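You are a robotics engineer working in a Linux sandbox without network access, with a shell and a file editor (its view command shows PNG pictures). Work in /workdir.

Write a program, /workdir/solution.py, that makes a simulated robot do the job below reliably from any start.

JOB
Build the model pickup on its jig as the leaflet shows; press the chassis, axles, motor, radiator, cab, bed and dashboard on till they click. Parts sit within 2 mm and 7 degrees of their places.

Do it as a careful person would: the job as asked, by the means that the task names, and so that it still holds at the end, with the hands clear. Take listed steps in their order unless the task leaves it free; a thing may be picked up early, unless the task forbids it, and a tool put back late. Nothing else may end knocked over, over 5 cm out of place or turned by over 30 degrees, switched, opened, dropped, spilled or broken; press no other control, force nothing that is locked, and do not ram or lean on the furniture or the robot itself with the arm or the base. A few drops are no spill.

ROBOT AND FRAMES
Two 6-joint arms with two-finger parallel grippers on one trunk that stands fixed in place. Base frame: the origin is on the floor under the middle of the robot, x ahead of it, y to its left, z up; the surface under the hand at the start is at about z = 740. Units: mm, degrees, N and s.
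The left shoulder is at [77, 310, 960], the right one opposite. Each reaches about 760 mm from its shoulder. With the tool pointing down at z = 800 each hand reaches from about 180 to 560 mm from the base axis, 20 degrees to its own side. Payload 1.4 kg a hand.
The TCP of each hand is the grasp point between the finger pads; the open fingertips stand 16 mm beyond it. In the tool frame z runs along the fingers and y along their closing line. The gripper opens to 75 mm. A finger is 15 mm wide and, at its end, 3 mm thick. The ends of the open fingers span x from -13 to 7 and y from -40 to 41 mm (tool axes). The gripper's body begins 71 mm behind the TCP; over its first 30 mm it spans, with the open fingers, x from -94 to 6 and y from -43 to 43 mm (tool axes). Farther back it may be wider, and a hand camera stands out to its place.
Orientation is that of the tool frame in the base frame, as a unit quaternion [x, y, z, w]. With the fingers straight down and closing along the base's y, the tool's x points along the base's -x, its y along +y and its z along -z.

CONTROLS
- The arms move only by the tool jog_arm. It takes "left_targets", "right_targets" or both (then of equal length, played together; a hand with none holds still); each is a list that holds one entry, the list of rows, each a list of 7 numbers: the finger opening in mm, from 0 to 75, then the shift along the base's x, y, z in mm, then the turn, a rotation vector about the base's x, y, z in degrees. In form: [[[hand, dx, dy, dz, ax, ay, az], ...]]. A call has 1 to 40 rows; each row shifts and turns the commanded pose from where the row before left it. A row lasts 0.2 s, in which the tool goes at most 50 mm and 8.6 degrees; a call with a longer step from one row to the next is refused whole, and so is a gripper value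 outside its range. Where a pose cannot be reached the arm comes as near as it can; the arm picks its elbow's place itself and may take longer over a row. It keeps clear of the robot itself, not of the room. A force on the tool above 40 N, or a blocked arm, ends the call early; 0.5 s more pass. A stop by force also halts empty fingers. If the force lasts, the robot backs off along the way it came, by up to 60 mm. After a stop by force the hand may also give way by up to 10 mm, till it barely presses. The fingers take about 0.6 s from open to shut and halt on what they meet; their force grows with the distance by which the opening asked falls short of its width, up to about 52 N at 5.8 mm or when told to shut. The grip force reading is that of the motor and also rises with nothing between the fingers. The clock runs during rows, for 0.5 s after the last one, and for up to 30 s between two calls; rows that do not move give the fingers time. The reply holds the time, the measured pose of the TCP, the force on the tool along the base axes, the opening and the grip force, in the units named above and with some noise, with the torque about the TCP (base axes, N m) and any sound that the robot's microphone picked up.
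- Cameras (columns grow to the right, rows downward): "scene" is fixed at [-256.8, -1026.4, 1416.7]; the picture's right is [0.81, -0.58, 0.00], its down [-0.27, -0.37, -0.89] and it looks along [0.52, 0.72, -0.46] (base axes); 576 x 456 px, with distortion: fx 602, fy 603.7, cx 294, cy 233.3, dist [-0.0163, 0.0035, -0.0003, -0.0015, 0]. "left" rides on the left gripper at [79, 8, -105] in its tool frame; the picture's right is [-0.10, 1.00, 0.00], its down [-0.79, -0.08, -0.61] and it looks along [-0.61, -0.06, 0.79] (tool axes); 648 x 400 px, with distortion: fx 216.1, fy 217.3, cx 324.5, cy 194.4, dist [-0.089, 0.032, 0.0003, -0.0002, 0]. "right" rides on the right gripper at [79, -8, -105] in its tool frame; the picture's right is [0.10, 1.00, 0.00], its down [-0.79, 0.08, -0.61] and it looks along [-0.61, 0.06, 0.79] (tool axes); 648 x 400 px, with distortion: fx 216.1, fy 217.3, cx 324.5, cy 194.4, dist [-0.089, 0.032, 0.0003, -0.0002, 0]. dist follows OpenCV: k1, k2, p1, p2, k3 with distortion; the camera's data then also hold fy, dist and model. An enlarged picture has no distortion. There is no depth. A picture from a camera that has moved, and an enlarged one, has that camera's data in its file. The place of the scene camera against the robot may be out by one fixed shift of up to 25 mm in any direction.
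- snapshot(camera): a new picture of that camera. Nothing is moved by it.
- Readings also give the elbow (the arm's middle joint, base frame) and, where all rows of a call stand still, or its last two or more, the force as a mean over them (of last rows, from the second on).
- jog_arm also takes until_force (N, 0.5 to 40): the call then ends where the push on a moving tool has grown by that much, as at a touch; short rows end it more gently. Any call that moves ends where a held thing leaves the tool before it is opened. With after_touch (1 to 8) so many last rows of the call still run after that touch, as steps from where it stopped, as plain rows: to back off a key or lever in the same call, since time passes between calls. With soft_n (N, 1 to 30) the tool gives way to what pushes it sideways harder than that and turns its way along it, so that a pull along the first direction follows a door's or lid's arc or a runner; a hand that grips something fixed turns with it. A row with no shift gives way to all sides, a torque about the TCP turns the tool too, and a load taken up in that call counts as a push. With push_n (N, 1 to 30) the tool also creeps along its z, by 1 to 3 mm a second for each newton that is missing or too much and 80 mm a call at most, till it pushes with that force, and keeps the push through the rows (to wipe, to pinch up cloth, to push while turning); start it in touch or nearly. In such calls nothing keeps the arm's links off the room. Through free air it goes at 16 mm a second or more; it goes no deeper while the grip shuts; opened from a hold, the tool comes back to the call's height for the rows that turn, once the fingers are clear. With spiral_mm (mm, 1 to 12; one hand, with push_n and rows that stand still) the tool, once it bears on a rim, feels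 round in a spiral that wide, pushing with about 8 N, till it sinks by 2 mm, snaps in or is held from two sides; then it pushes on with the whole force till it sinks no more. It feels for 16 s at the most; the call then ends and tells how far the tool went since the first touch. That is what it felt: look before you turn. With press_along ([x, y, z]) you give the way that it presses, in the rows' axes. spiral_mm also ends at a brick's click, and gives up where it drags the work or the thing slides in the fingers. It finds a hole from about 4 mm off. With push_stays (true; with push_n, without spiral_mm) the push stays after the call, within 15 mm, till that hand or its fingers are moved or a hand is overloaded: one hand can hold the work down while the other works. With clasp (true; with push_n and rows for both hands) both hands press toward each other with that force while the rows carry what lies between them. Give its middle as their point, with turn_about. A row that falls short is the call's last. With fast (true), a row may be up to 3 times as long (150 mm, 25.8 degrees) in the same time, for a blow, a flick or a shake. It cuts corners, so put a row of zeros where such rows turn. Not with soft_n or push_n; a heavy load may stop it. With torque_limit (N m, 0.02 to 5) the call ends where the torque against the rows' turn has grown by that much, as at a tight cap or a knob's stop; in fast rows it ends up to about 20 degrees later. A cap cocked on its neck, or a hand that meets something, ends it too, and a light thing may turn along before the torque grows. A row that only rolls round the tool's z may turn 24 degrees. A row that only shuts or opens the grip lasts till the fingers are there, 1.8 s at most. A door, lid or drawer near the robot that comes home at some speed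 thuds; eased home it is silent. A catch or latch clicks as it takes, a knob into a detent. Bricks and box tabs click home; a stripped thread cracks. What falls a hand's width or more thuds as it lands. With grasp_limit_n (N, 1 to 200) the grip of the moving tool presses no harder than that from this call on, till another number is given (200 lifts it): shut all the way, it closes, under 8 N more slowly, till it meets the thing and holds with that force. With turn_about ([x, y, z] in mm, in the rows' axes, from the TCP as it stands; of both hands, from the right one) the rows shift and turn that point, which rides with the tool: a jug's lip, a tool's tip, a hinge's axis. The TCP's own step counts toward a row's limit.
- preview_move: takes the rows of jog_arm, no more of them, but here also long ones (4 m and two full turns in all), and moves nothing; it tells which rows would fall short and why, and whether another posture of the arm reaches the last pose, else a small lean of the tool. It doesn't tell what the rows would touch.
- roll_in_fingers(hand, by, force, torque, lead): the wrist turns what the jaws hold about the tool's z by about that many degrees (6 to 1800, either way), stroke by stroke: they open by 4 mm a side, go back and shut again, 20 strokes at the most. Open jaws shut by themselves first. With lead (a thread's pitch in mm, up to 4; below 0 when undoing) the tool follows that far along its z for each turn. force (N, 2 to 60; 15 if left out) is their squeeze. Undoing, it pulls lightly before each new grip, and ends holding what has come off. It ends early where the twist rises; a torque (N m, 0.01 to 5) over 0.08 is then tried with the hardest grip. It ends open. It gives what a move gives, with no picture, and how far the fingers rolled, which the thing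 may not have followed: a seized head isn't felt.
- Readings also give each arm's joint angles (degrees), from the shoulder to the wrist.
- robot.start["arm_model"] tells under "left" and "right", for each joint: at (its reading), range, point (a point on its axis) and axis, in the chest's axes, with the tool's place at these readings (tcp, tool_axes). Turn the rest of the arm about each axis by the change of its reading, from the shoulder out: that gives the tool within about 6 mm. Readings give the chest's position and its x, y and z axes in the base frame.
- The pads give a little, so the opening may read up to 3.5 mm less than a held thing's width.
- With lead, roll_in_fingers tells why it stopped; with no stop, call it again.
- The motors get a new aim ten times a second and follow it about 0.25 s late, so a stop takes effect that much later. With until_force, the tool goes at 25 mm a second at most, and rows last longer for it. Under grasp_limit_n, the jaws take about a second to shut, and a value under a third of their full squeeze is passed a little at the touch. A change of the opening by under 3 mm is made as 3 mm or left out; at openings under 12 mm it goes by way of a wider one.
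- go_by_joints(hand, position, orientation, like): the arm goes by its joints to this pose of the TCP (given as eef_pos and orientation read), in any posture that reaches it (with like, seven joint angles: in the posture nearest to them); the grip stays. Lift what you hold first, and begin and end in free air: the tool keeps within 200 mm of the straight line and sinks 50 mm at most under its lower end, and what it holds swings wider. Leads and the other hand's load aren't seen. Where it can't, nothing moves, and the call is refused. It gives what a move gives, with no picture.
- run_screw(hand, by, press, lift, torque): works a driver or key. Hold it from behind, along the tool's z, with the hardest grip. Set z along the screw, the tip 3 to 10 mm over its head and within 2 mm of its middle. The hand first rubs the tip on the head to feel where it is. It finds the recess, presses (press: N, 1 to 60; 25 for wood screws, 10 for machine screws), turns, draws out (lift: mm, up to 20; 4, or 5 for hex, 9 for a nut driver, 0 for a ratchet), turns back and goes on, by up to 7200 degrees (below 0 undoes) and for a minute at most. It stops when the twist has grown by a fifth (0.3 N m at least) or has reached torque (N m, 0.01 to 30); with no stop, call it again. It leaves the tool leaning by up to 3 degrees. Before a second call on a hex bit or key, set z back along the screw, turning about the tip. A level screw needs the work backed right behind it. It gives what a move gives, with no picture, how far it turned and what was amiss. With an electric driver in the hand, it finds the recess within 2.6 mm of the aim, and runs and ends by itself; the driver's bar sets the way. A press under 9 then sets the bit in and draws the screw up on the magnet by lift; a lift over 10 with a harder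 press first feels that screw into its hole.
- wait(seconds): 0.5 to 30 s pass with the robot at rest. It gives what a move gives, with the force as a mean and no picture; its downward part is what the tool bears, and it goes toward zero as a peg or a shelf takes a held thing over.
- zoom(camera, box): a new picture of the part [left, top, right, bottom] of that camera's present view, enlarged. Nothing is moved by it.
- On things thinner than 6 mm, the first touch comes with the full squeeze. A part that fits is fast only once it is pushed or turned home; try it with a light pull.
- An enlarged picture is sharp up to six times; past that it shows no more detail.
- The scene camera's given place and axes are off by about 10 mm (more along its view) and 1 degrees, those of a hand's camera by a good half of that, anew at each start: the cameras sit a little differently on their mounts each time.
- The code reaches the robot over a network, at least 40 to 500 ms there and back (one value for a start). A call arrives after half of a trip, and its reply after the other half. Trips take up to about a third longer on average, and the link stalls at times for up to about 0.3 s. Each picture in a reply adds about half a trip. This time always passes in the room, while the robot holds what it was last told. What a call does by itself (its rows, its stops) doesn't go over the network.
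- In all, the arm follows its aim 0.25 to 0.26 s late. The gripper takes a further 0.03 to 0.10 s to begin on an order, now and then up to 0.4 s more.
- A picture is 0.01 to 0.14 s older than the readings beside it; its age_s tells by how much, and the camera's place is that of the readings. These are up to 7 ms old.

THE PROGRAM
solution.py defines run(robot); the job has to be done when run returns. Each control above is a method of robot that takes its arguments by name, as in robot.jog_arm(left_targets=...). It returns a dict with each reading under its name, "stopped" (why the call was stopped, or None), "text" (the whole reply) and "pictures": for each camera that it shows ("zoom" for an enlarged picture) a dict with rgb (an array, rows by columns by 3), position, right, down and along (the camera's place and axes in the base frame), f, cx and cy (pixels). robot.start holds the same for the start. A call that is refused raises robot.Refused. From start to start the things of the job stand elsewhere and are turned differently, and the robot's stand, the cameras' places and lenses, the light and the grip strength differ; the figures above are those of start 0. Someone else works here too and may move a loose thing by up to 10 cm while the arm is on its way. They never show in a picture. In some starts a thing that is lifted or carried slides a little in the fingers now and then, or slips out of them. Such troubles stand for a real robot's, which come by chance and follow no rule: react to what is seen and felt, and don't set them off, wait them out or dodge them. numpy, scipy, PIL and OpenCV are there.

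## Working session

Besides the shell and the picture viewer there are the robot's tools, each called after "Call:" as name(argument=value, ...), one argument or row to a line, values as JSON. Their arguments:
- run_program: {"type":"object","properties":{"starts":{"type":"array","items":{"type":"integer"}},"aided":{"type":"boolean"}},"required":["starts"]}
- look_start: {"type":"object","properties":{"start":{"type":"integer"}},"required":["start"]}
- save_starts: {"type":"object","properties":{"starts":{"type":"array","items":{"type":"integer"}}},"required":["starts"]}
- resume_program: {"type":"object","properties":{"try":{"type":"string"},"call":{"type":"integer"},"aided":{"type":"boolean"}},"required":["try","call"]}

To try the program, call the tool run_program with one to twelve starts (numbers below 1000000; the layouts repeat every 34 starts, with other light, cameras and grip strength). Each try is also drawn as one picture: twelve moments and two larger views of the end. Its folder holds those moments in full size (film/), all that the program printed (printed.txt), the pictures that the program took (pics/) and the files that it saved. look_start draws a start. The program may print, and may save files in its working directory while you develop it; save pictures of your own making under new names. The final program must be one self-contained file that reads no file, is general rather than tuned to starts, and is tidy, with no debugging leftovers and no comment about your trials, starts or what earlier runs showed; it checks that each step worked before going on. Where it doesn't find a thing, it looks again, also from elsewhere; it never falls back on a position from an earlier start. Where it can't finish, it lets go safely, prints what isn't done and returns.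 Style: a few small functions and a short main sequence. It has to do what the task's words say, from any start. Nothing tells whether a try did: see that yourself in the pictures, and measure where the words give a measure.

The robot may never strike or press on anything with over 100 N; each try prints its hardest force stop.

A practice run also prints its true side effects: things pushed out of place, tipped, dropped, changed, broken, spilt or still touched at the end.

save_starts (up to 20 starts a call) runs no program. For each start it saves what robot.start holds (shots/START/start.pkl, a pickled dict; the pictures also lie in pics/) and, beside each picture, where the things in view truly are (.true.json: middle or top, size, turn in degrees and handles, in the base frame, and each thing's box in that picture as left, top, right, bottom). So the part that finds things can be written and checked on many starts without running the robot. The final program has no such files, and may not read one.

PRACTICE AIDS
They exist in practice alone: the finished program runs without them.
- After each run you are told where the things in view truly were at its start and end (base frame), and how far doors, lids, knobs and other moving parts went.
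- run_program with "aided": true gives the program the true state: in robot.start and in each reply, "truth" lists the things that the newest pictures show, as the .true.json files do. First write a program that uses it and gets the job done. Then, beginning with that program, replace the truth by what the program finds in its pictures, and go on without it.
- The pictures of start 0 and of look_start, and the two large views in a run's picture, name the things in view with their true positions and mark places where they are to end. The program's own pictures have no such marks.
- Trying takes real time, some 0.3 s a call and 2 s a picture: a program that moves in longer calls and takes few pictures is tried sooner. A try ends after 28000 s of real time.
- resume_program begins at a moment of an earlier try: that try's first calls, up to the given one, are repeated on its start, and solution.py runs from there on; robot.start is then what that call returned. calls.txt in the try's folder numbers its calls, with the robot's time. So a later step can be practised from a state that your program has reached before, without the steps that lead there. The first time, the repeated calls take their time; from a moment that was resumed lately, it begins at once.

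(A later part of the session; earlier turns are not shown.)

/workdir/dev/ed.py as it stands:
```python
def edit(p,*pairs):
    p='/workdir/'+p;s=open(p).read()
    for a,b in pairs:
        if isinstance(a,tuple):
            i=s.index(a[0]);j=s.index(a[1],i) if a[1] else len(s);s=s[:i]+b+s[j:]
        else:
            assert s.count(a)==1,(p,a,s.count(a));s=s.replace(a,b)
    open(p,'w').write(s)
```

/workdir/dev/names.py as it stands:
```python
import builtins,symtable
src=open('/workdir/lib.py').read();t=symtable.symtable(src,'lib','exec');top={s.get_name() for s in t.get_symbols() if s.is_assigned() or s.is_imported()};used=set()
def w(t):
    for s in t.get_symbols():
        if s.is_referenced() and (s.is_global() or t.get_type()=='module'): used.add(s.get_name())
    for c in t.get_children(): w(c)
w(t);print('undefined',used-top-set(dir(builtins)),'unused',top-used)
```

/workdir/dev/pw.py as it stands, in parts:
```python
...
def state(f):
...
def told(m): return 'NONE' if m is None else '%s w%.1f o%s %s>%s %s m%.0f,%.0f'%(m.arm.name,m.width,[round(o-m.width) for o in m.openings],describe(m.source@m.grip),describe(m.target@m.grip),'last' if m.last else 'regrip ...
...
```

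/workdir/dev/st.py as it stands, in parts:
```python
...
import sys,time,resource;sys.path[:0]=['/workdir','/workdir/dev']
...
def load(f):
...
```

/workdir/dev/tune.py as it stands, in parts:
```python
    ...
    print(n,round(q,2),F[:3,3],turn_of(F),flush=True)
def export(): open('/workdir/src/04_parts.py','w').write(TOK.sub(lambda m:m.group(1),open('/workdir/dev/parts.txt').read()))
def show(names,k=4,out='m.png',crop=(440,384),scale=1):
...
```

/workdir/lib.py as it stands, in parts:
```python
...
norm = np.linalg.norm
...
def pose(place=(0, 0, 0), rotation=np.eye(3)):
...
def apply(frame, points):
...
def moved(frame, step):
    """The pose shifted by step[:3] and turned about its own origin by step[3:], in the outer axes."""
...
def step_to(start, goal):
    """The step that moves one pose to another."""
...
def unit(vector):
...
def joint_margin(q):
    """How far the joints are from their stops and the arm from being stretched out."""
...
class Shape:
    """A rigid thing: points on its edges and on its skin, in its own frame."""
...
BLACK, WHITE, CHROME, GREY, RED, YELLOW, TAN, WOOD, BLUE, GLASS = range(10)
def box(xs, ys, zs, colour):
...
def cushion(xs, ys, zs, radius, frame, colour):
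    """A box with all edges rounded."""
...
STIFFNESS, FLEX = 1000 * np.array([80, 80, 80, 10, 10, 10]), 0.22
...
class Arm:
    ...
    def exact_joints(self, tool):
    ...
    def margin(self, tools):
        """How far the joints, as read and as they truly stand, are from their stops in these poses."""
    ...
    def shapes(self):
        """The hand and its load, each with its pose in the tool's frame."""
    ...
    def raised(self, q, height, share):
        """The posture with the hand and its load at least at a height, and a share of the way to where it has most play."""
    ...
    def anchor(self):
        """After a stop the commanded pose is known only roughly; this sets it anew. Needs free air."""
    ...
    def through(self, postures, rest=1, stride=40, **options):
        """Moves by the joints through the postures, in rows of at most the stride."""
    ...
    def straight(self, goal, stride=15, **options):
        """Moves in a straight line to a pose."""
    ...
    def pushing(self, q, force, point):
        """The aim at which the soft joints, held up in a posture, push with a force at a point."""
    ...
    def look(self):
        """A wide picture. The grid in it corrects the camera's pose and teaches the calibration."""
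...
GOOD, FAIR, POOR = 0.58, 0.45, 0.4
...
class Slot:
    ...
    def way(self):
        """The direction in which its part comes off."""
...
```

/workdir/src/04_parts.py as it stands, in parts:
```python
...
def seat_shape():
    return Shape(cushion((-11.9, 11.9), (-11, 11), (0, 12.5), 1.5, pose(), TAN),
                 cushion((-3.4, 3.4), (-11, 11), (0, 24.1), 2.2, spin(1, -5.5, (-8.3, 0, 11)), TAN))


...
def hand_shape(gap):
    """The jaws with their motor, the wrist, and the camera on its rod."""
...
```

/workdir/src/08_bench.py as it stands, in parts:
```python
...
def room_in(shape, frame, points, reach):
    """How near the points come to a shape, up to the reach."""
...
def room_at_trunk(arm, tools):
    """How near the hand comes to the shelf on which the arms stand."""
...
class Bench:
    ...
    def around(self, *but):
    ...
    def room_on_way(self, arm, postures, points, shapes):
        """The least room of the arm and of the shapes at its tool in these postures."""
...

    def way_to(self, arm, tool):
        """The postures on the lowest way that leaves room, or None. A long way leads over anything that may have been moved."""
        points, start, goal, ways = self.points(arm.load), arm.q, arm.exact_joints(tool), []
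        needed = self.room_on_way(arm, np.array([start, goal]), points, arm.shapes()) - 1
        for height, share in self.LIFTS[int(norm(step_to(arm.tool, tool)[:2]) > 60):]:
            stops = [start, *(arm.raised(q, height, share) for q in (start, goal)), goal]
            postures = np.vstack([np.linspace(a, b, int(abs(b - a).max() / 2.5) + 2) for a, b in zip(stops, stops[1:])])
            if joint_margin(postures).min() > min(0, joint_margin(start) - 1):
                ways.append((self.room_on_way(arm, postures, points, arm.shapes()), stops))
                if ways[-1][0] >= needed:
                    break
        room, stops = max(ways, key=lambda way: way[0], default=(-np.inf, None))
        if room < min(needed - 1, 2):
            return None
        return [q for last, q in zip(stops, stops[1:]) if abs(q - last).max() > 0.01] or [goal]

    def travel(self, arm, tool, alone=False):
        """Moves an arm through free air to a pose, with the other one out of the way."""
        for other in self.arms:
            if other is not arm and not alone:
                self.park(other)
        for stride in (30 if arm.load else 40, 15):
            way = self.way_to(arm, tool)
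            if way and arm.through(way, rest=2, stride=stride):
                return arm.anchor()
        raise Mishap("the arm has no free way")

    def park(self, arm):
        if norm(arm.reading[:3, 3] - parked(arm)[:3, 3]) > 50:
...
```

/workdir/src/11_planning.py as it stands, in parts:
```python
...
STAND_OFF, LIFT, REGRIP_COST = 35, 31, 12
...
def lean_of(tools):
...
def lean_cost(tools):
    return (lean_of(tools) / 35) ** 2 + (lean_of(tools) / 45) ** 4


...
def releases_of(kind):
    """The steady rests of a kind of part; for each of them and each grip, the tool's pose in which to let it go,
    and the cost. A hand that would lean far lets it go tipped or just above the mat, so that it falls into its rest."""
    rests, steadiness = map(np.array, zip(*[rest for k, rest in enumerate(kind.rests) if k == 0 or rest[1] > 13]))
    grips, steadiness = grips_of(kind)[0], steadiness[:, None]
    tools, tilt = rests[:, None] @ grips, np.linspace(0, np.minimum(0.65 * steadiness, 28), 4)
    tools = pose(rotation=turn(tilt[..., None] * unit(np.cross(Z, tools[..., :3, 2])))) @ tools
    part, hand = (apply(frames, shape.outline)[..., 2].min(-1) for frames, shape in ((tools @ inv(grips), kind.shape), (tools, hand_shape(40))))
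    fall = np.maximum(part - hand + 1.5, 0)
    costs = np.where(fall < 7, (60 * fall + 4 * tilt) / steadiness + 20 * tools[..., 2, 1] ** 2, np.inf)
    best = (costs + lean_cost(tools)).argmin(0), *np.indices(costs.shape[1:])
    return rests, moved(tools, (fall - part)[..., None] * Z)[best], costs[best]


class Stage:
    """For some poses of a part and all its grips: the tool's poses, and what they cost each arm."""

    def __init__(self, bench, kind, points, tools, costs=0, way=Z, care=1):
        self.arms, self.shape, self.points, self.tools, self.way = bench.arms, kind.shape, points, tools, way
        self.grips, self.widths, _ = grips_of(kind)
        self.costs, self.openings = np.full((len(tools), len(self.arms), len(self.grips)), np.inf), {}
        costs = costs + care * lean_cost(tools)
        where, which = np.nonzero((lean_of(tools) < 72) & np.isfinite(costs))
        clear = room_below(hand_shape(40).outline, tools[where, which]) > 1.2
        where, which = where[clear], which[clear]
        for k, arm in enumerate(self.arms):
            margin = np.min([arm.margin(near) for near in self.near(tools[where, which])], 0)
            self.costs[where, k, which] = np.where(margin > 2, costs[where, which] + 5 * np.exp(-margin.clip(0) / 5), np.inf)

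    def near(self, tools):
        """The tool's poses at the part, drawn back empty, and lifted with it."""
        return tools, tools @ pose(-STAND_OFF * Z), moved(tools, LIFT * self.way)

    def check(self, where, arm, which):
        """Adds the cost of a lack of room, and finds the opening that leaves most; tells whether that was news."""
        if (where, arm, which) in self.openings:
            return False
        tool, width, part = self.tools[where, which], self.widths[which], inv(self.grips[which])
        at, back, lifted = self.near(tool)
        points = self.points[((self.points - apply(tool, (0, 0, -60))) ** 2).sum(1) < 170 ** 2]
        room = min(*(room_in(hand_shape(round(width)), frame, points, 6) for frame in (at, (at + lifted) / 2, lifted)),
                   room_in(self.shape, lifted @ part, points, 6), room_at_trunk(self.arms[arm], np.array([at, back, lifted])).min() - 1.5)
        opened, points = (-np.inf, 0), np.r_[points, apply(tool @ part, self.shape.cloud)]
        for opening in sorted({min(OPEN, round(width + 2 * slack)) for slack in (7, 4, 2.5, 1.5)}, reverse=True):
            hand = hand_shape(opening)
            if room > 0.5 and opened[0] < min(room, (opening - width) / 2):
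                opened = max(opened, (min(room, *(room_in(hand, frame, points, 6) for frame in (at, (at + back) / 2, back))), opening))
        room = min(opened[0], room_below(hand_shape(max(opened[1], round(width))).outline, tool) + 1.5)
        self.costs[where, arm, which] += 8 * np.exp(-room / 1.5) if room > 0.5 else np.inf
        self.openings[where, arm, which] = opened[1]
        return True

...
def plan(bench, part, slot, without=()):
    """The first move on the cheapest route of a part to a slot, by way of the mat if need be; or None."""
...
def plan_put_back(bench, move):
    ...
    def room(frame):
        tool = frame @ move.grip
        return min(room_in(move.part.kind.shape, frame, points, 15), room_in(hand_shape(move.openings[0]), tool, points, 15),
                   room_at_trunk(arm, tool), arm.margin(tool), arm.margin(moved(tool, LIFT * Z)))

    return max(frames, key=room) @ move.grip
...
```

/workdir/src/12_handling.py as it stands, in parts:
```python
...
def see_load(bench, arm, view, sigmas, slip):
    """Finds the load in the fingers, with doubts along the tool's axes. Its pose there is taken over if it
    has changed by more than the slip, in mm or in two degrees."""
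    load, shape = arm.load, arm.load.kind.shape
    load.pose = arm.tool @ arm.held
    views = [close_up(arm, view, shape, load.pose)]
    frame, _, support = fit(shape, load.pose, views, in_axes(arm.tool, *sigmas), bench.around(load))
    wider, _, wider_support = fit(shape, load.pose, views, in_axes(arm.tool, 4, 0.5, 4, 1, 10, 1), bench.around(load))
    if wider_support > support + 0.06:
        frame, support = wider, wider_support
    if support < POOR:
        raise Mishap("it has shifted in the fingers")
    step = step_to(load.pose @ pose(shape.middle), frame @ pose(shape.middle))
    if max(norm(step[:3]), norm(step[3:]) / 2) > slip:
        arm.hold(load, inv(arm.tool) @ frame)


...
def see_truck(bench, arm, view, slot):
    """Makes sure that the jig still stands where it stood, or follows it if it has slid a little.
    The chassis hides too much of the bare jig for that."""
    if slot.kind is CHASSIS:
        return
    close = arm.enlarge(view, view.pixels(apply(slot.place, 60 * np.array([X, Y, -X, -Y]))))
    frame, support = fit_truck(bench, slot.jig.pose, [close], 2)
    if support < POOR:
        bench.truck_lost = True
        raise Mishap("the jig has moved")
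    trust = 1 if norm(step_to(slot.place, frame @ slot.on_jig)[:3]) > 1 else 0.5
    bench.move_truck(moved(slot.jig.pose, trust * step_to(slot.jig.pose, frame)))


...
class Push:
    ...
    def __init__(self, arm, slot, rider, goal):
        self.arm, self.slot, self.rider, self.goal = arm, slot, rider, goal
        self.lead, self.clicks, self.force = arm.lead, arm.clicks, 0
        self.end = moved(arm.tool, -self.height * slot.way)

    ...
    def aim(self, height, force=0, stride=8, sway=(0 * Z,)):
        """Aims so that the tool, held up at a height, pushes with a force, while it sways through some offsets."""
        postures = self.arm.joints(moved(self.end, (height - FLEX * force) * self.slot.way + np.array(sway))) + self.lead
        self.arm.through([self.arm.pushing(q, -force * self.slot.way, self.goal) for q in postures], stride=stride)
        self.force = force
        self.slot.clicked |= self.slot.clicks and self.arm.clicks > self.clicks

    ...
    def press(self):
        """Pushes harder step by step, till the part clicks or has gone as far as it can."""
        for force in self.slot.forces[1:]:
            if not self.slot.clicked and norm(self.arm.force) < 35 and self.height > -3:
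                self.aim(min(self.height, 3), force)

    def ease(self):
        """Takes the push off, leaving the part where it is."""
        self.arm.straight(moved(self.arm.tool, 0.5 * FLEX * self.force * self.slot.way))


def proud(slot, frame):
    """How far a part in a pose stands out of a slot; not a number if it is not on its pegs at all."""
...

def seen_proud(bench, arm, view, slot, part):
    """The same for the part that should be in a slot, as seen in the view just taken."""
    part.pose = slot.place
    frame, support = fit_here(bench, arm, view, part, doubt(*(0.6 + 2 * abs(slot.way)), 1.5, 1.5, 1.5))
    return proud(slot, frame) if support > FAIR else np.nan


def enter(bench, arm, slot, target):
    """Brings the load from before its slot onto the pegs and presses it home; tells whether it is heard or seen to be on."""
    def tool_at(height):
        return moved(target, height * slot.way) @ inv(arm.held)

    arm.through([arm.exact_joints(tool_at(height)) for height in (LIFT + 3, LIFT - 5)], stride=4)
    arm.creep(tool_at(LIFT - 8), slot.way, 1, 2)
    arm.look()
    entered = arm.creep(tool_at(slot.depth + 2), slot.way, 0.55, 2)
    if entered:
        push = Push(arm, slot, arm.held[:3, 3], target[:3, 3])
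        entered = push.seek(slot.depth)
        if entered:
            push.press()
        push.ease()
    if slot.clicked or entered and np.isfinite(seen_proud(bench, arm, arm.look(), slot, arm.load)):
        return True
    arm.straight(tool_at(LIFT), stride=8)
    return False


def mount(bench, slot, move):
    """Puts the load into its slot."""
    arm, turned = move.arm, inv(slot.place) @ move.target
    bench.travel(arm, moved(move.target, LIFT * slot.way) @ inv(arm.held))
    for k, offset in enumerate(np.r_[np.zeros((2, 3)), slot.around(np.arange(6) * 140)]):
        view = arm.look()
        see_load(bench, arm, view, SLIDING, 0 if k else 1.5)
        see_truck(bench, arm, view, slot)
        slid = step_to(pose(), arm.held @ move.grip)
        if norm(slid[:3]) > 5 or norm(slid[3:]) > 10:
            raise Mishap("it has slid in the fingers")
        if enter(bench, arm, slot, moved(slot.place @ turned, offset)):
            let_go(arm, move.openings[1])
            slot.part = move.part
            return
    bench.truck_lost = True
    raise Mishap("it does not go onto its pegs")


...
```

```bash
cd /workdir && export OMP_NUM_THREADS=1 OPENBLAS_NUM_THREADS=1; tar czf backup/$(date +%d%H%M).tgz src dev/*.py; python - <<'E'
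import sys;sys.path.insert(0,'dev')
from ed import edit
edit('src/04_parts.py',("""    return Shape(cushion((-11.9, 11.9), (-11, 11), (0, 12.5), 1.5, pose(), TAN),
""","""    return Shape(cushion((-11.9, 11.9), (-11, 11), (0, 12.5), 1.5, pose(), TAN), box((8, 11.65), (-9.5, 9.5), (9, 12), TAN),
"""))
edit('src/11_planning.py',("(lean_of(tools) / 45) ** 4","(lean_of(tools) / 42) ** 6"),
("steadiness[:, None]\n","steadiness[:, None].clip(10)\n"),
("self.arms, self.shape, self.points, self.tools, self.way = bench.arms, kind.shape, points, tools, way","self.arms, self.shape, self.points, self.tools, self.way, self.care = bench.arms, kind.shape, points, tools, way, care"),
('''"""Adds the cost of a lack of room, and finds''','''"""Adds the cost of a lack of room or sight, and finds'''),
("""        opened, points = (-np.inf, 0), np.r_""","""        blind = stand_between(points, apply(lifted, self.arms[arm].calibration.mount[:3, 3]), apply(lifted @ part, self.shape.middle))
        opened, points = (-np.inf, 0), np.r_"""),
("+= 8 * np.exp(-room / 1.5) if room > 0.5 else np.inf\n        self.openings","+= 8 * np.exp(-room / 1.5) + 4 * self.care * blind if room > 0.5 else np.inf\n        self.openings"),
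("""class Stage:""",'''def stand_between(points, eye, spot):
    """Whether any of the points block the line of sight to a spot, well before it."""
    along = (points - eye) @ unit(spot - eye)
    return ((((points - eye) ** 2).sum(1) - along ** 2 < 9) & (along > 0) & (along < norm(spot - eye) - 25)).any()


class Stage:'''),
("""        tool = frame @ move.grip
        return min(room_in(move.part.kind.shape, frame, points, 15), room_in(hand_shape(move.openings[0]), tool, points, 15),
                   room_at_trunk(arm, tool), arm.margin(tool), arm.margin(moved(tool, LIFT * Z)))
""","""        tools = np.array(poses_around(frame @ move.grip, Z))
        return min(room_in(move.part.kind.shape, frame, points, 15), *room_at_trunk(arm, tools), *arm.margin(tools),
                   *(room_in(hand_shape(move.openings[0]), tool, points, 15) for tool in tools[:2]))
"""),
('''    def near(self, tools):
        """The tool's poses at the part, drawn back empty, and lifted with it."""
        return tools, tools @ pose(-STAND_OFF * Z), moved(tools, LIFT * self.way)

''',''),
("for near in self.near(tools[where, which])]","for near in poses_around(tools[where, which], way)]"),
("self.near(tool)","poses_around(tool, self.way)"),
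("def stand_between",'''def poses_around(tools, way):
    """The tool's poses at a part, drawn back empty, and lifted with it."""
    return tools, tools @ pose(-STAND_OFF * Z), moved(tools, LIFT * way)


def stand_between'''))
edit('src/08_bench.py',("""                return arm.anchor()
""","""                return arm.anchor()
            if room_at_trunk(arm, arm.tool) < 5:
                arm.straight(moved(arm.tool, 20 * arm.calibration.base[:3, 0]))
"""))
edit('src/12_handling.py',
("    if wider_support > support + 0.06:","    if support < 0.55 and wider_support > support + 0.08:"),
("""    trust = 1 if norm(step_to(slot.place, frame @ slot.on_jig)[:3]) > 1 else 0.5
""","""    trust = 0 if np.isnan(support) else 1 if norm(step_to(slot.place, frame @ slot.on_jig)[:3]) > 1 else 0.5
"""),
("""self.lead, self.clicks, self.force = arm.lead, arm.clicks, 0""","""self.lead, self.clicks, self.force, self.stopped = arm.lead, arm.clicks, 0, False"""),
("""        self.arm.through([self.arm.pushing(q, -force * self.slot.way, self.goal) for q in postures], stride=stride)
        self.force = force
""","""        self.stopped = not self.arm.through([self.arm.pushing(q, -force * self.slot.way, self.goal) for q in postures], stride=stride)
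        self.force = 0 if self.stopped else force
"""),
("if not self.slot.clicked and norm(self.arm.force) < 35","if not self.slot.clicked and not self.stopped and norm(self.arm.force) < 35"),
('''def seen_proud(bench, arm, view, slot, part):
    """The same for the part that should be in a slot, as seen in the view just taken."""''','''def seen_proud(bench, arm, view, slot, part, if_hidden):
    """The same for the part that should be in a slot, as seen in the view just taken."""'''),
("    return proud(slot, frame) if support > FAIR else np.nan","    return if_hidden if np.isnan(support) else proud(slot, frame) if support > FAIR else np.nan"),
("seen_proud(bench, arm, arm.look(), slot, arm.load)","seen_proud(bench, arm, arm.look(), slot, arm.load, 0)"),
("seen_proud(bench, arm, view, slot, part)\n","seen_proud(bench, arm, view, slot, part, np.nan)\n"),
("np.r_[np.zeros((2, 3)), slot.around(np.arange(6) * 140)]","np.c_[[0, 0, 1, 1, 1.5, 1.5, 2, 2]] * slot.around(np.arange(8) * 140)"))
E
python build.py dev/h.py; python dev/names.py; python - <<'E'
import sys,glob,time;sys.path[:0]=['/workdir','/workdir/dev']
from pw import *
for f in('044_start41/s0543','044_start36/s0610','044_start37/s0492','044_start39/s0489'):
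    b,slot,part=state(f+'.pkl');t=time.time();print(f,told(plan(b,part,slot)),'%.0fs'%(time.time()-t))
E
grep -n -B14 -A3 "not in its place" runs/044_start36/log.txt | grep -v "^[0-9]*-      [0-9]" | cut -c1-220; grep -n "windshield" runs/044_start36/log.txt | cut -c1-150
```

```text
undefined set() unused {'run'}
044_start41/s0543 left w46.0 o[14, 14] -1/29>0/30 regrip [75. 45.] m42,68 21s
044_start36/s0610 left w46.0 o[14, 5] 0/39>23/48 last m55,35 20s
044_start37/s0492 left w46.0 o[14, 14] -1/18>-90/20 regrip [30. 30.] m34,58 26s
044_start39/s0489 NONE 21s
566-  inspect 206 wheel True q0.78 [256.5 -88.1  46.8] up1.00 ASKEW [ 0.7 -0.1 -0.8 -2.6 -1.1 -0.8] 5 views 20s 
567-STEP 10 seat call 1939 clock 2441 real 1541
568-    fit 207 see_truck q0.58 [-0.   0.2 -0.   0.   0.  -0.2] at slot [-0.1  0.3] 
569-    fit 208 height_in q0.66 [-0.1  0.1 -0.4 -0.4  1.   0.3] 
570-STEP 11 seat call 1947 clock 2449 real 1545
571-    fit 209 see_truck q0.58 [ 0.1  0.1 -0.   0.   0.  -0.2] at slot [-0.   0.1] 
572-    fit 210 height_in q0.53 [ 0.  -0.4 -1.2 -1.1 -0.8  1.5] 
573-STEP 13 windshield call 1955 clock 2453 real 1549
574-    fit 211 see_truck q0.47 [-0.1  0.  -0.  -0.   0.  -0. ] at slot [-0.1  0. ] 
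575-    fit 212 height_in q0.25 [-0.1  0.2  3.   0.  -0.9 -0.6] 
576-    likeliest 3 q0.09 (212,13,96) up0.98 | q0.09 (212,13,96) up0.98
577-    likeliest 4 q0.69 (211,-10,80) up-0.70 | q0.04 (211,12,94) up0.97
578-    likeliest 3 q0.71 (211,-9,80) up-0.70 | q0.07 (211,-5,79) up-0.70 | q-0.04 (181,-14,26) up-0.02 | q-0.85 (172,-12,4) up-0.19
579-  inspect 213 windshield True q0.71 [211.7  -9.4  80.3] up-0.70 ASKEW [  0.9 -10.5  11.  135.9  -2.1 -19.2] 3 views 34s 
580:  MISHAP 2028 it is not in its place ['height_in']
581-  inspect 214 windshield True q0.74 [212.   -9.5  80.2] up-0.70 ASKEW [ 0.2 -0.1 -0.1  0.2 -0.4 -0.1] 2 views 7s 
582-  plan windshield right w53.2 o[14, 14] 64/57>-30/21 regrip [36.7 26.1] m22,33 11.3s
583-    fit 215 pick q0.66 [-0.1 -0.3 -0.   0.4  0.5 -0.5] 
2:  stock 1 take_stock 137s missing [] clutter 8933 jig q77 (215,0); rack q60 (216,300); chassis q74 (116,-3); axle q76 (364,251); axle q80 (69,58); w
414:STEP 13 windshield call 1368 clock 1757 real 1085
415:  inspect 141 windshield True q0.66 [  85.4 -249.6   15.8] up1.00  [ 0.2  0.2 -0.  -0.5  0.   0.4] 2 views 8s 
416:  plan windshield right w11.6 o[14, 3] 1/40>-1/40 last m29,35 0.9s
573:STEP 13 windshield call 1955 clock 2453 real 1549
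579:  inspect 213 windshield True q0.71 [211.7  -9.4  80.3] up-0.70 ASKEW [  0.9 -10.5  11.  135.9  -2.1 -19.2] 3 views 34s 
581:  inspect 214 windshield True q0.74 [212.   -9.5  80.2] up-0.70 ASKEW [ 0.2 -0.1 -0.1  0.2 -0.4 -0.1] 2 views 7s 
582:  plan windshield right w53.2 o[14, 14] 64/57>-30/21 regrip [36.7 26.1] m22,33 11.3s
598:  inspect 218 windshield True q0.66 [22.  33.4  3.7] up-0.22  [-0.7 -0.8 -0.   0.3 -2.   0.5] 2 views 8s 
599:  plan windshield right w53.2 o[14, 14] 150/33>60/46 regrip [30. 45.] m34,49 8.4s
606:  inspect 222 windshield True q0.77 [32.  44.  16.2] up1.00  [  -3.4   -5.7    0.6   -0.2   -0.1 -178.5] 2 views 8s 
607:  plan windshield left w53.2 o[14, 14] 61/30>89/30 last m37,8 0.2s
```

```bash
cd /workdir && sed -n '414,566p' runs/044_start36/log.txt | grep -v "^      [0-9]" | grep -v "creep pick\|see_load\|picked\| pick " | cut -c1-200 | head -100
```

```text
STEP 13 windshield call 1368 clock 1757 real 1085
  inspect 141 windshield True q0.66 [  85.4 -249.6   15.8] up1.00  [ 0.2  0.2 -0.  -0.5  0.   0.4] 2 views 8s 
  plan windshield right w11.6 o[14, 3] 1/40>-1/40 last m29,35 0.9s
    fit 145 see_truck q0.67 [-0.3  0.   0.   0.   0.   0.1] at slot [-0.3  0. ] 
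    creep enter 2 [-0.   0.3 -0.6] True
    creep enter 2 [0.1 0.5 0.5] True
    push enter 1414 F0:6.8/3(1.7,1.0) F5:5.5/7(0.6,1.9) F5:5.8/7(0.6,1.9) F5:5.7/7(0.1,1.8) eased 7.5
    fit 147 see_truck q0.66 [-0.2 -0.1  0.   0.   0.   0.1] at slot [-0.2 -0.1] 
    creep enter 4 [0.3 0.6 0.7] True
    creep enter 2 [ 0.1 -0.4 -0.2] True
    push enter 1432 F0:5.4/-0(0.1,-0.4) F5:-0.6/4(-0.4,-0.2) F10:-1.7/11(-1.6,0.1) eased 0.4
    fit 148 enter q0.74 [-0.1  0.1  0.2  0.3 -0.8  0.2] 
    fit 149 see_truck q0.68 [ 0.1 -0.   0.   0.  -0.   0. ] at slot [ 0.1 -0. ] 
    fit 150 height_in q0.74 [-0.3 -0.1  0.7  0.1 -0.2  0.6] 
STEP 14 bed call 1439 clock 1843 real 1146
  inspect 151 bed True q0.72 [ 106.4 -339.5   13.2] up1.00  [ 0.2  0.3  0.3  0.   0.  -0. ] 2 views 7s 
  plan bed right w56.0 o[14, 3] -57/30>89/30 last m56,17 2.7s
    fit 155 see_truck q0.71 [-0.1  0.1  0.  -0.   0.  -0.1] at slot [-0.2  0.1] 
    creep enter 3 [0.5 0.6 0.8] True
    creep enter 7 [-1.6 -0.3 -2.1] True
    push enter 1493 F0:5.8/1(-1.9,-0.1) F7:5.2/8(-2.7,-0.2) F7:5.5/9(-2.9,0.9) F7:5.3/8(-2.5,-0.1) eased 6.1
    fit 157 see_truck q0.71 [-0.  -0.1 -0.   0.   0.  -0. ] at slot [-0.1 -0.1] 
    creep enter 2 [-0.5  0.1 -0.4] True
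    creep enter 5 [-0.   0.1 -0.9] True
    push enter 1512 F0:4.4/1(-0.4,0.1) F7:0.2/5(-1.1,-0.2) F10:-0.7/9(-1.3,-0.4) F15:-1.1/15(-1.8,-0.2) F20:-3.1/20*(-3.0,0.5) eased -1.0
STEP 15 tank call 1514 clock 1945 real 1215
  inspect 158 tank True q0.75 [ 314.7 -342.4   15.5] up1.00  [ -0.5   0.7  -0.    1.8  -1.7 179.7] 2 views 8s 
  plan tank right w38.0 o[14, 14] -40/39>89/40 last m34,28 1.9s
    fit 162 see_truck q0.73 [ 0.1 -0.1 -0.   0.   0.  -0. ] at slot [ 0.1 -0.1] 
    creep enter 1 [ 0.3 -0.7 -0.5] True
    creep enter 3 [ 0.1 -0.1  0.4] True
    push enter 1555 F0:5.3/1(1.2,0.1) F5:-0.2/4(-0.6,-1.7) F10:-1.7/11(-1.3,-1.0) eased -0.2
    fit 163 enter q0.68 [-0.1 -0.3  0.6  1.2  0.   0.2] 
    fit 164 see_truck q0.76 [-0.  0.  0. -0.  0. -0.] at slot [-0.  0.] 
    fit 165 height_in q0.68 [-0.2 -0.4  0.4  0.4  0.  -0. ] 
STEP 16 roll bar call 1562 clock 2003 real 1255
  inspect 166 roll bar True q0.75 [ -16.5 -165.9   17.2] up1.00  [   0.     0.3    0.3    0.4   -0.4 -179.2] 2 views 6s 
  plan roll bar right w5.4 o[14, 14] 95/20>-1/20 last m41,20 1.3s
    fit 170 see_truck q0.67 [ 0.3  0.3 -0.   0.  -0.  -0.1] at slot [0.2 0.3] 
    creep enter 3 [-0.8  0.2  0.2] True
    creep enter 1 [ 0.3 -0.2 -0.5] True
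    push enter 1594 F0:5.7/1(0.6,-0.2) F5:-0.0/2(-1.3,1.0) F10:-0.7/10(-1.4,0.6) eased 0.7
    fit 171 enter q0.77 [-0.1 -0.2  1.8  1.3  0.1  0.2] 
    fit 172 see_truck q0.66 [ 0.1  0.1  0.  -0.   0.  -0. ] at slot [0.1 0.1] 
    fit 173 height_in q0.77 [-0.3 -0.1  0.5  0.1  0.5 -0.2] 
STEP 17 bumper call 1603 clock 2055 real 1291
  inspect 174 bumper True q0.72 [ 90.9 178.    8.5] up1.00  [-0.2  0.5  0.5  1.   0.3 -0.1] 2 views 9s 
  plan bumper left w11.6 o[14, 3] 16/20>-1/20 last m61,34 0.9s
    fit 178 see_truck q0.68 [-0.5  0.   0.  -0.  -0.   0.1] at slot [-0.7  0. ] 
    creep enter 7 [ 0.   0.4 -1. ] True
    creep enter 3 [-0.4  0.2 -0.7] True
    push enter 1647 F0:5.6/-1(-0.3,0.3) F5:0.6/5(-1.7,0.0) F10:0.3/9(-2.3,0.5) eased 2.2
    fit 179 enter q0.72 [ 0.1  0.1  2.5  0.2  0.2 -0.3] 
    fit 180 see_truck q0.62 [-0.5  0.1 -0.  -0.  -0.   0.2] at slot [-0.9  0.1] 
    fit 181 height_in q0.76 [-0.1  0.1  0.7 -0.3  0.2 -0.3] 
STEP 18 bumper call 1654 clock 2123 real 1331
  inspect 182 bumper True q0.75 [193.  381.3   5.6] up0.99 ASKEW [-0.7  0.4  0.5  1.   0.7 -0.3] 2 views 7s 
  plan bumper left w11.6 o[14, 14] 49/6>-120/10 regrip [29.7 15.2] m32,42 5.1s
    creep set_down 1 [-0.5  0.1 -0. ] True
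  inspect 186 bumper True q0.80 [31.8 15.7  7.9] up1.00  [ 0.3  0.1 -0.3 -0.8 -1.3  0.4] 2 views 6s 
  plan bumper right w66.0 o[9, 9] -31/2>-90/0 last m38,7 0.7s
    fit 190 see_truck q0.75 [ 0.7 -0.4 -0.   0.  -0.  -0.1] at slot [ 0.4 -0.4] 
    creep enter 1 [-0.4 -0.2 -0.4] True
    creep enter 4 [ 0.   0.4 -1.5] True
    push enter 1747 F0:4.4/1(0.2,0.5) F5:-0.0/3(-0.5,-0.9) F10:-1.1/9(-1.0,-1.3) eased 2.9
    fit 191 enter q0.66 [ 1.  -0.   4.7 -0.  -0.1  0.4] 
    fit 193 see_truck q0.73 [ 0.5 -0.2  0.   0.  -0.  -0.1] at slot [ 0.2 -0.2] 
    creep enter 3 [-0.3 -0.2  0.2] True
    creep enter 2 [ 0.4 -0.1 -0.1] True
    push enter 1774 F0:5.8/1(0.7,-0.1) F5:-0.5/3(-0.7,-1.5) F10:-1.7/10(-1.2,-1.6) eased 4.0
    fit 194 enter q0.64 [ 1.  -0.   4.6  0.1 -0.1  0.2] 
    fit 196 see_truck q0.73 [ 0.2 -0.1  0.   0.  -0.  -0.1] at slot [ 0.1 -0.1] 
    creep enter 4 [-0.9 -0.2 -0.8] True
    creep enter 4 [0.2 0.2 0.9] True
    push enter 1804 F0:4.4/0(-0.2,-0.2) F5:-0.5/4(-1.2,-0.9) F10:-1.9/10(-1.8,-1.5) eased 6.3
    fit 197 enter q0.50 [-0.   0.8 -8.  -0.4  0.1  0.1] 
    fit 198 see_truck q0.75 [ 0.2 -0.   0.   0.  -0.   0. ] at slot [ 0.2 -0. ] 
    fit 199 height_in q0.64 [ 0.3  0.2 -1.1  0.8 -0.3 -0.2] 
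STEP 3 wheel call 1821 clock 2308 real 1459
    likeliest 3 q0.76 (172,98,47) up1.00 | q0.33 (171,89,21) up1.00 | q0.30 (170,106,24) up1.00
    likeliest 4 q0.76 (172,98,47) up1.00 | q0.76 (172,98,47) up0.94 | q0.29 (171,89,21) up1.00 | q0.24 (170,105,24) up1.00
  inspect 200 wheel True q0.76 [172.1  98.6  47.3] up1.00 ASKEW [-1.6  0.2 -0.3 -0.5 -0.2 -0.3] 5 views 26s 
  MISHAP 1862 the arm has no free way ['press_home', 'travel']
    fit 201 see_truck q0.71 [-0.2  0.7 -0.  -0.  -0.   0.1] at slot [-0.4  0.6] 
    fit 202 height_in q0.84 [-1.2  0.5 -0.3  0.1 -0.  -0. ] 
STEP 4 wheel call 1870 clock 2362 real 1491
    fit 203 see_truck q0.71 [ 0.3  0.4  0.   0.  -0.   0.2] at slot [0.  0.5] 
    fit 204 height_in q0.84 [ 0.8 -0.  -0.3  0.   0.  -0.5] 
STEP 5 wheel call 1878 clock 2367 real 1494
    likeliest 3 q0.76 (170,-87,47) up1.00 | q0.25 (176,-79,25) up1.00 | q0.22 (174,-94,28) up1.00 | q-0.99 (178,-101,9) up0.00
    likeliest 4 q0.76 (170,-87,47) up1.00 | q0.75 (170,-87,47) up0.38 | q0.29 (174,-92,28) up1.00 | q0.24 (175,-79,26) up1.00
  inspect 205 wheel True q0.76 [170.8 -87.4  47.1] up1.00 ASKEW [-1.  -0.2 -0.4  1.7  0.  -0.3] 5 views 26s 
STEP 6 wheel call 1914 clock 2414 real 1521
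    likeliest 3 q0.61 (256,-88,46) up1.00 | q0.31 (277,-81,24) up1.00 | q0.30 (280,-71,22) up1.00 | q0.18 (288,-71,23) up1.00
    likeliest 4 q0.78 (256,-88,46) up1.00 | q0.34 (276,-81,25) up1.00 | q0.31 (279,-71,23) up1.00 | q0.31 (274,-71,48) up-0.65
  inspect 206 wheel True q0.78 [256.5 -88.1  46.8] up1.00 ASKEW [ 0.7 -0.1 -0.8 -2.6 -1.1 -0.8] 5 views 20s 
```

```bash
cd /workdir && python - <<'E'
import glob,re
from collections import defaultdict
D=defaultdict(list)
for f in sorted(glob.glob('runs/044_*/log.txt')):
    for l in open(f):
        if l.startswith('STEP'): step=l.split()[1]+l.split()[2]
        m=re.search(r'push (\w+) .*F(\d+):(-?[\d.]+)/\S+ eased (\S+)',l)
        if m and m[1]=='enter' and float(m[3])<4: D[step].append(float(m[4]))
for k,v in D.items(): print(k,v)
E
python mont.py /tmp/m1.jpg 3 0.55 runs/044_start36/o/{149,155,162,164,170,172,178,180,190,198,201,207}*truck*.jpg
```

```text
0chassis [-1.3, -1.8, -0.2, -0.3, -0.8, -0.3]
1axle [0.2, 0.5, -0.1, 0.7, -0.4]
3wheel [0.6, 0.5, 0.8, 0.7, 1.4, 0.2]
4wheel [-1.2, -1.3, -1.1, -1.4, -1.2, -0.5]
5wheel [0.6, 0.2, 1.3, -0.3, 0.2, -0.3]
6wheel [-0.6, -2.2, -0.9, 1.3, 1.7, 3.0, 1.7, -2.0, 2.6, 2.1, 2.7, 0.7, -0.5]
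7motor [-0.2, -0.1, 0.1, 0.4, 0.3]
8radiator [0.8, 1.7, 0.9, 3.8, 0.9, -0.6]
9cab [-0.4, 1.0, 0.7, 0.6, 0.5]
10seat [-0.3, 0.5, -0.2, 2.7, 0.2]
11seat [0.6, -0.4, 2.5, 0.6, 0.4]
12dashboard [0.0, -0.3, -1.3, 0.8, 0.4]
13windshield [-0.5, 0.4, 0.0, 0.4, 1.7, -0.6]
14bed [-0.2, -1.0, -0.5, -0.1, 0.3]
15tank [0.2, -0.2, 0.2, 0.3, 1.2]
16roll [0.5, 0.7, 5.7, 5.9, 6.2, 2.3, 1.5, 0.5]
17bumper [0.2, 2.2, 0.5, 0.7, 2.4]
18bumper [2.4, 2.9, 4.0, 6.3, 0.2, 0.1, 1.2]
2axle [0.0, 0.1, 0.3, 0.2, 0.2]
```

View /tmp/m1.jpg

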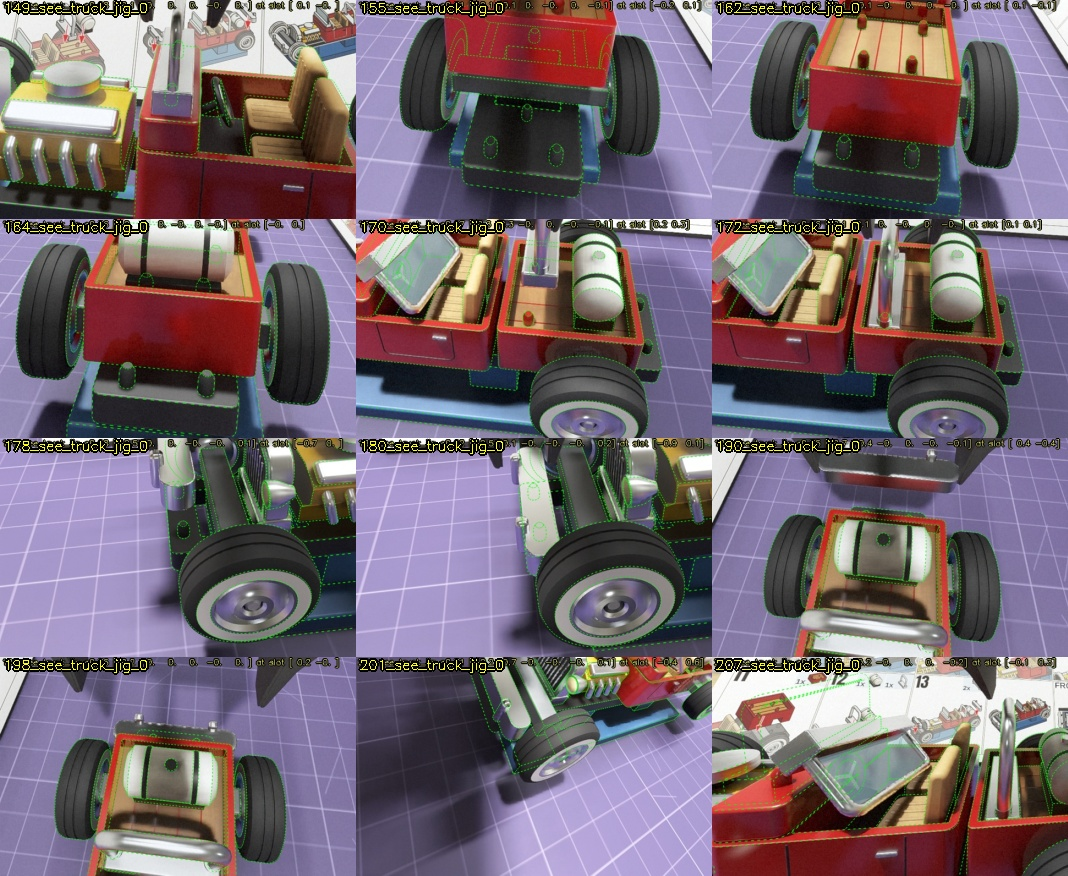

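```bash
cd /workdir && export OMP_NUM_THREADS=1 OPENBLAS_NUM_THREADS=1; python - <<'E'
import sys;sys.path.insert(0,'dev')
from ed import edit
edit('src/08_bench.py',(("    def way_to(self","    def travel("),'''    def way_to(self, arm, tool):
        """The postures on the lowest way that rises clear of things before it crosses over, or None.
        A long way leads over anything that may have been moved."""
        points, start, goal, ways = self.points(arm.load), arm.q, arm.exact_joints(tool), []
        needed = self.room_on_way(arm, np.array([start, goal]), points, arm.shapes()) - 1
        for height, share in self.LIFTS[int(norm(step_to(arm.tool, tool)[:2]) > 60):]:
            stops = [start, *(arm.raised(q, height, share) for q in (start, goal)), goal]
            legs = [np.linspace(a, b, int(abs(b - a).max() / 2.5) + 2) for a, b in zip(stops, stops[1:])]
            if joint_margin(np.vstack(legs)).min() > min(0, joint_margin(start) - 1):
                up, over, down = (self.room_on_way(arm, leg, points, arm.shapes()) for leg in legs)
                if min(up, over, down) >= min(needed - 1, 2):
                    ways.append((max(needed - up, needed - down, (14 - over) / 4), stops))
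                    if ways[-1][0] <= 0:
                        break
        if not ways:
            return None
        stops = min(ways, key=lambda way: way[0])[1]
        return [q for last, q in zip(stops, stops[1:]) if abs(q - last).max() > 0.01] or [goal]

'''))
edit('src/12_handling.py',("""        self.arm.straight(moved(self.arm.tool, 0.5 * FLEX * self.force * self.slot.way))
""","""        self.aim(self.height + 1 + 3 * self.slot.way[2], stride=15)
"""))
E
cat dev/ways.py; grep -n -B12 -A12 "fingers met" runs/044_start37/log.txt | cut -c1-200; grep -n -B9 -A3 "slid in" runs/044_start39/log.txt | cut -c1-200
```

```text
"""random pose pairs for way_to: ways.py RUN/sNNNN count"""
import sys;sys.path[:0]=['/workdir','/workdir/dev']
from st import *
b,slots,*_=pk.load('runs/%s.pkl'%sys.argv[1],vars(lib));rng=np.random.default_rng(0)
print('base',b.arms[0].calibration.base[:3,3])
res=[];t0=time.time()
for a in b.arms:
    a.opening=a.gap=OPEN;a.last_sight=(np.zeros(6),np.zeros(6));P=[];pts=b.points()
    things=[t for t in b.things if t.loose]
    for t in things:
        V=b.vantages(a,[t.middle],140+t.kind.shape.radius)
        for k in rng.permutation(len(V))[:4]:
            if b.room_on_way(a,a.joints(V[k:k+1]),pts,a.shapes())>=15: P.append(V[k])
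        G=(t.pose@grips_of(t.kind)[0]@pose(-35*Z));G=G[(a.margin(G)>2)&(lean_of(G)<60)]
        for k in rng.permutation(len(G))[:4]:
            if b.room_on_way(a,a.joints(G[k:k+1]),pts,a.shapes())>=3: P.append(G[k])
    P.append(a.calibration.base@parked(a))
    for _ in range(int(sys.argv[2])):
        i,j=rng.choice(len(P),2,replace=False);a.q=a.joints(P[i])
        try:
            W=b.way_to(a,P[j]);W=[a.q]+W;post=np.vstack([np.linspace(x,y,int(abs(y-x).max()/2.5)+2) for x,y in zip(W,W[1:])])
            need=b.room_on_way(a,np.array([W[0],W[-1]]),pts,a.shapes())
            res.append((b.room_on_way(a,post,pts,a.shapes())-need,len(post)))
        except Mishap: res.append((-99,0));print('  none',a.name,apply(inv(a.calibration.base),P[i][:3,3]).round(),a.q.round(),apply(inv(a.calibration.base),P[j][:3,3]).round(),a.joints(P[j]).round())
R=np.array(res);print('n',len(R),'none',(R[:,0]==-99).sum(),'tight',((R[:,0]<-1.5)&(R[:,0]>-99)).sum(),'len',R[:,1].mean().round(),'%.2fs each'%((time.time()-t0)/len(R)))
425-    creep pick 1 [ 0.5  0.6 -0.5] True
426-    fit 183 see_load q0.68 [ 0.5 -0.4  0.5 -0.4 -0.1  0.1] 
427-    picked 1453 gap 11.5 held [-0.9 -0.4 -1.8  0.4  0.1 -0.1]
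428-    fit 184 see_load q0.73 [ 0.1  0.3  0.5  0.7 -0.3  0.3] 
429-    creep set_down 1 [-0.3  0.3 -0.1] True
430-  inspect 185 bumper True q0.70 [29.4 89.9  8.1] up1.00  [-0.1  0.8 -0.1  0.3  0.6  0.7] 2 views 9s 
431-  plan bumper right w66.0 o[9, 9] -29/1>-91/0 last m44,21 0.9s
432-    fit 186 pick q0.75 [ 0.3  0.  -0.  -0.1 -0.2  0.1] 
433-    creep pick 1 [1.5 5.6 8. ] False
434-      1480 travel rows 21 dt 7.4 aim [44.7 37.  97.5 41.3 89.5 74.3] lead [-0.49 -0.1   0.18  0.95  0.61  0.37] off [-0.7  6.5  0.6] F [-3.4 -3.1  0.7]
435-      1483 pick rows 6 dt 3.3 aim [44.9 40.4 99.6 35.7 89.7 74.4] lead [-0.43  0.31  0.48  0.45  0.49  0.18] off [0.8 7.1 4.3] F [0.9 1.3 4.2]
436-      1484 creep rows 4 dt 1.7 aim [ 44.5  41.3 100.3  35.2  90.2  74.6] lead [-0.67  1.23  1.01  0.14  0.93  0.2 ] off [ 2.5 12.9 12.6] F [0.6 1.2 6.5]
437:  MISHAP 1486 the fingers met something ['carry', 'pick']
438-    likeliest 4 q0.74 (29,89,8) up1.00 | q0.74 (29,89,8) up1.00 | q0.74 (29,89,8) up1.00 | q0.61 (26,90,8) up1.00
439-  inspect 187 bumper True q0.74 [29.3 89.4  8.1] up1.00  [-0.5 -0.4  0.1  0.4  0.6 -0.3] 4 views 17s 
440-  plan bumper right w66.0 o[9, 9] 150/21>89/20 last m12,37 1.2s
441-    fit 188 pick q0.68 [-0.1 -0.1 -0.1  0.2  0.4 -0.2] 
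442-    creep pick 5 [-0.4  0.1 -0.3] True
443-    fit 189 see_load q0.68 [-0.5  0.4  0.1  0.4  0.3 -0. ] 
444-    picked 1531 gap 65.4 held [-0.1 -0.1 -0.8  0.1 -0.2 -0. ]
445-    fit 190 see_load q0.73 [ 0.  -0.  -3.1 -2.  -0.1  0.1] 
446-    fit 191 see_truck q0.70 [-0.4  0.1  0.  -0.   0.  -0.1] at slot [-0.6  0.1] 
447-    creep enter 2 [ 0.2 -0.3  0.3] True
448-    creep enter 2 [ 0.3 -0.  -0.5] True
449-    push enter 1547 F0:4.7/1(0.5,-0.3) F5:0.4/3(-0.6,-1.0) F10:-0.5/11(-0.4,-1.3) eased 0.2
179-      824 travel rows 13 dt 6.6 aim [ 30.3  22.1 116.2  22.1  80.  -25.4] lead [-0.06  0.53 -0.06 -0.37 -0.14 -0.04] off [-0.6  0.4  2.7] F [ 0.1 -0.8  1.5]
180-      832 set_down rows 7 dt 3.2 aim [ 30.2  26.1 118.6  15.7  80.  -25.5] lead [-0.01  0.44 -0.16 -0.26 -0.03  0.  ] off [-0.8  0.5  1.8] F [-1.3  0.5  1.9]
181-      833 creep rows 3 dt 1.7 aim [ 30.2  27.3 118.7  14.4  79.9 -25.5] lead [-0.01  0.94 -0.03 -0.77 -0.06  0.  ] off [-0.5  0.4  5.1] F [-2.2  0.9  3.2]
182-      834 creep rows 6 dt 2.1 aim [ 30.2  27.6 118.8  14.1  79.9 -25.5] lead [ 0.    1.22  0.11 -1.23 -0.07  0.03] off [-0.4  0.5  7. ] F [-1.3  1.   4.2]
183-      835 creep rows 6 dt 2.3 aim [ 30.2  27.9 118.9  13.7  79.9 -25.5] lead [-0.02  1.52  0.1  -1.39 -0.09  0.01] off [-0.3  0.4  8.6] F [-1.3  0.   6.5]
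184-      836 creep rows 6 dt 2.2 aim [ 30.2  28.2 119.   13.4  79.9 -25.5] lead [-0.05  1.78  0.16 -1.63 -0.13 -0.02] off [-0.2  0.2 10.3] F [-1.2  0.9  7.2]
185-      837 creep rows 6 dt 2.3 aim [ 30.2  28.4 119.   13.2  79.9 -25.5] lead [ 0.03  2.01  0.25 -1.87 -0.02  0.  ] off [ 0.2  0.1 11.9] F [-1.9  0.3  7.8]
186-      838 creep rows 6 dt 2.1 aim [ 30.3  28.7 119.1  13.   79.9 -25.5] lead [ 0.03  2.26  0.35 -2.14  0.06 -0.01] off [ 0.4 -0.3 13.6] F [-3.1  1.9  8.8]
187-      839 creep rows 6 dt 2.3 aim [ 30.3  28.9 119.2  12.7  80.  -25.5] lead [ 0.08  2.5   0.46 -2.41  0.15  0.04] off [ 0.9 -0.4 15.3] F [-2.8  0.8  9.5]
188:  MISHAP 842 it has slid in the fingers ['carry', 'mount']
189-    likeliest 2 q0.54 (90,196,19) up1.00 | q0.54 (90,197,19) up1.00 | q0.36 (89,196,21) up1.00 | q0.36 (89,196,21) up1.00
190-    likeliest 4 q0.55 (90,196,20) up1.00 | q0.55 (90,196,20) up1.00 | q0.35 (89,196,21) up1.00 | q0.09 (91,198,7) up-0.01
191-  inspect 76 radiator True q0.55 [ 90.4 196.6  20.5] up1.00  [ 1.  -2.1  0.1  1.  -1.5  0.9] 4 views 20s 
```

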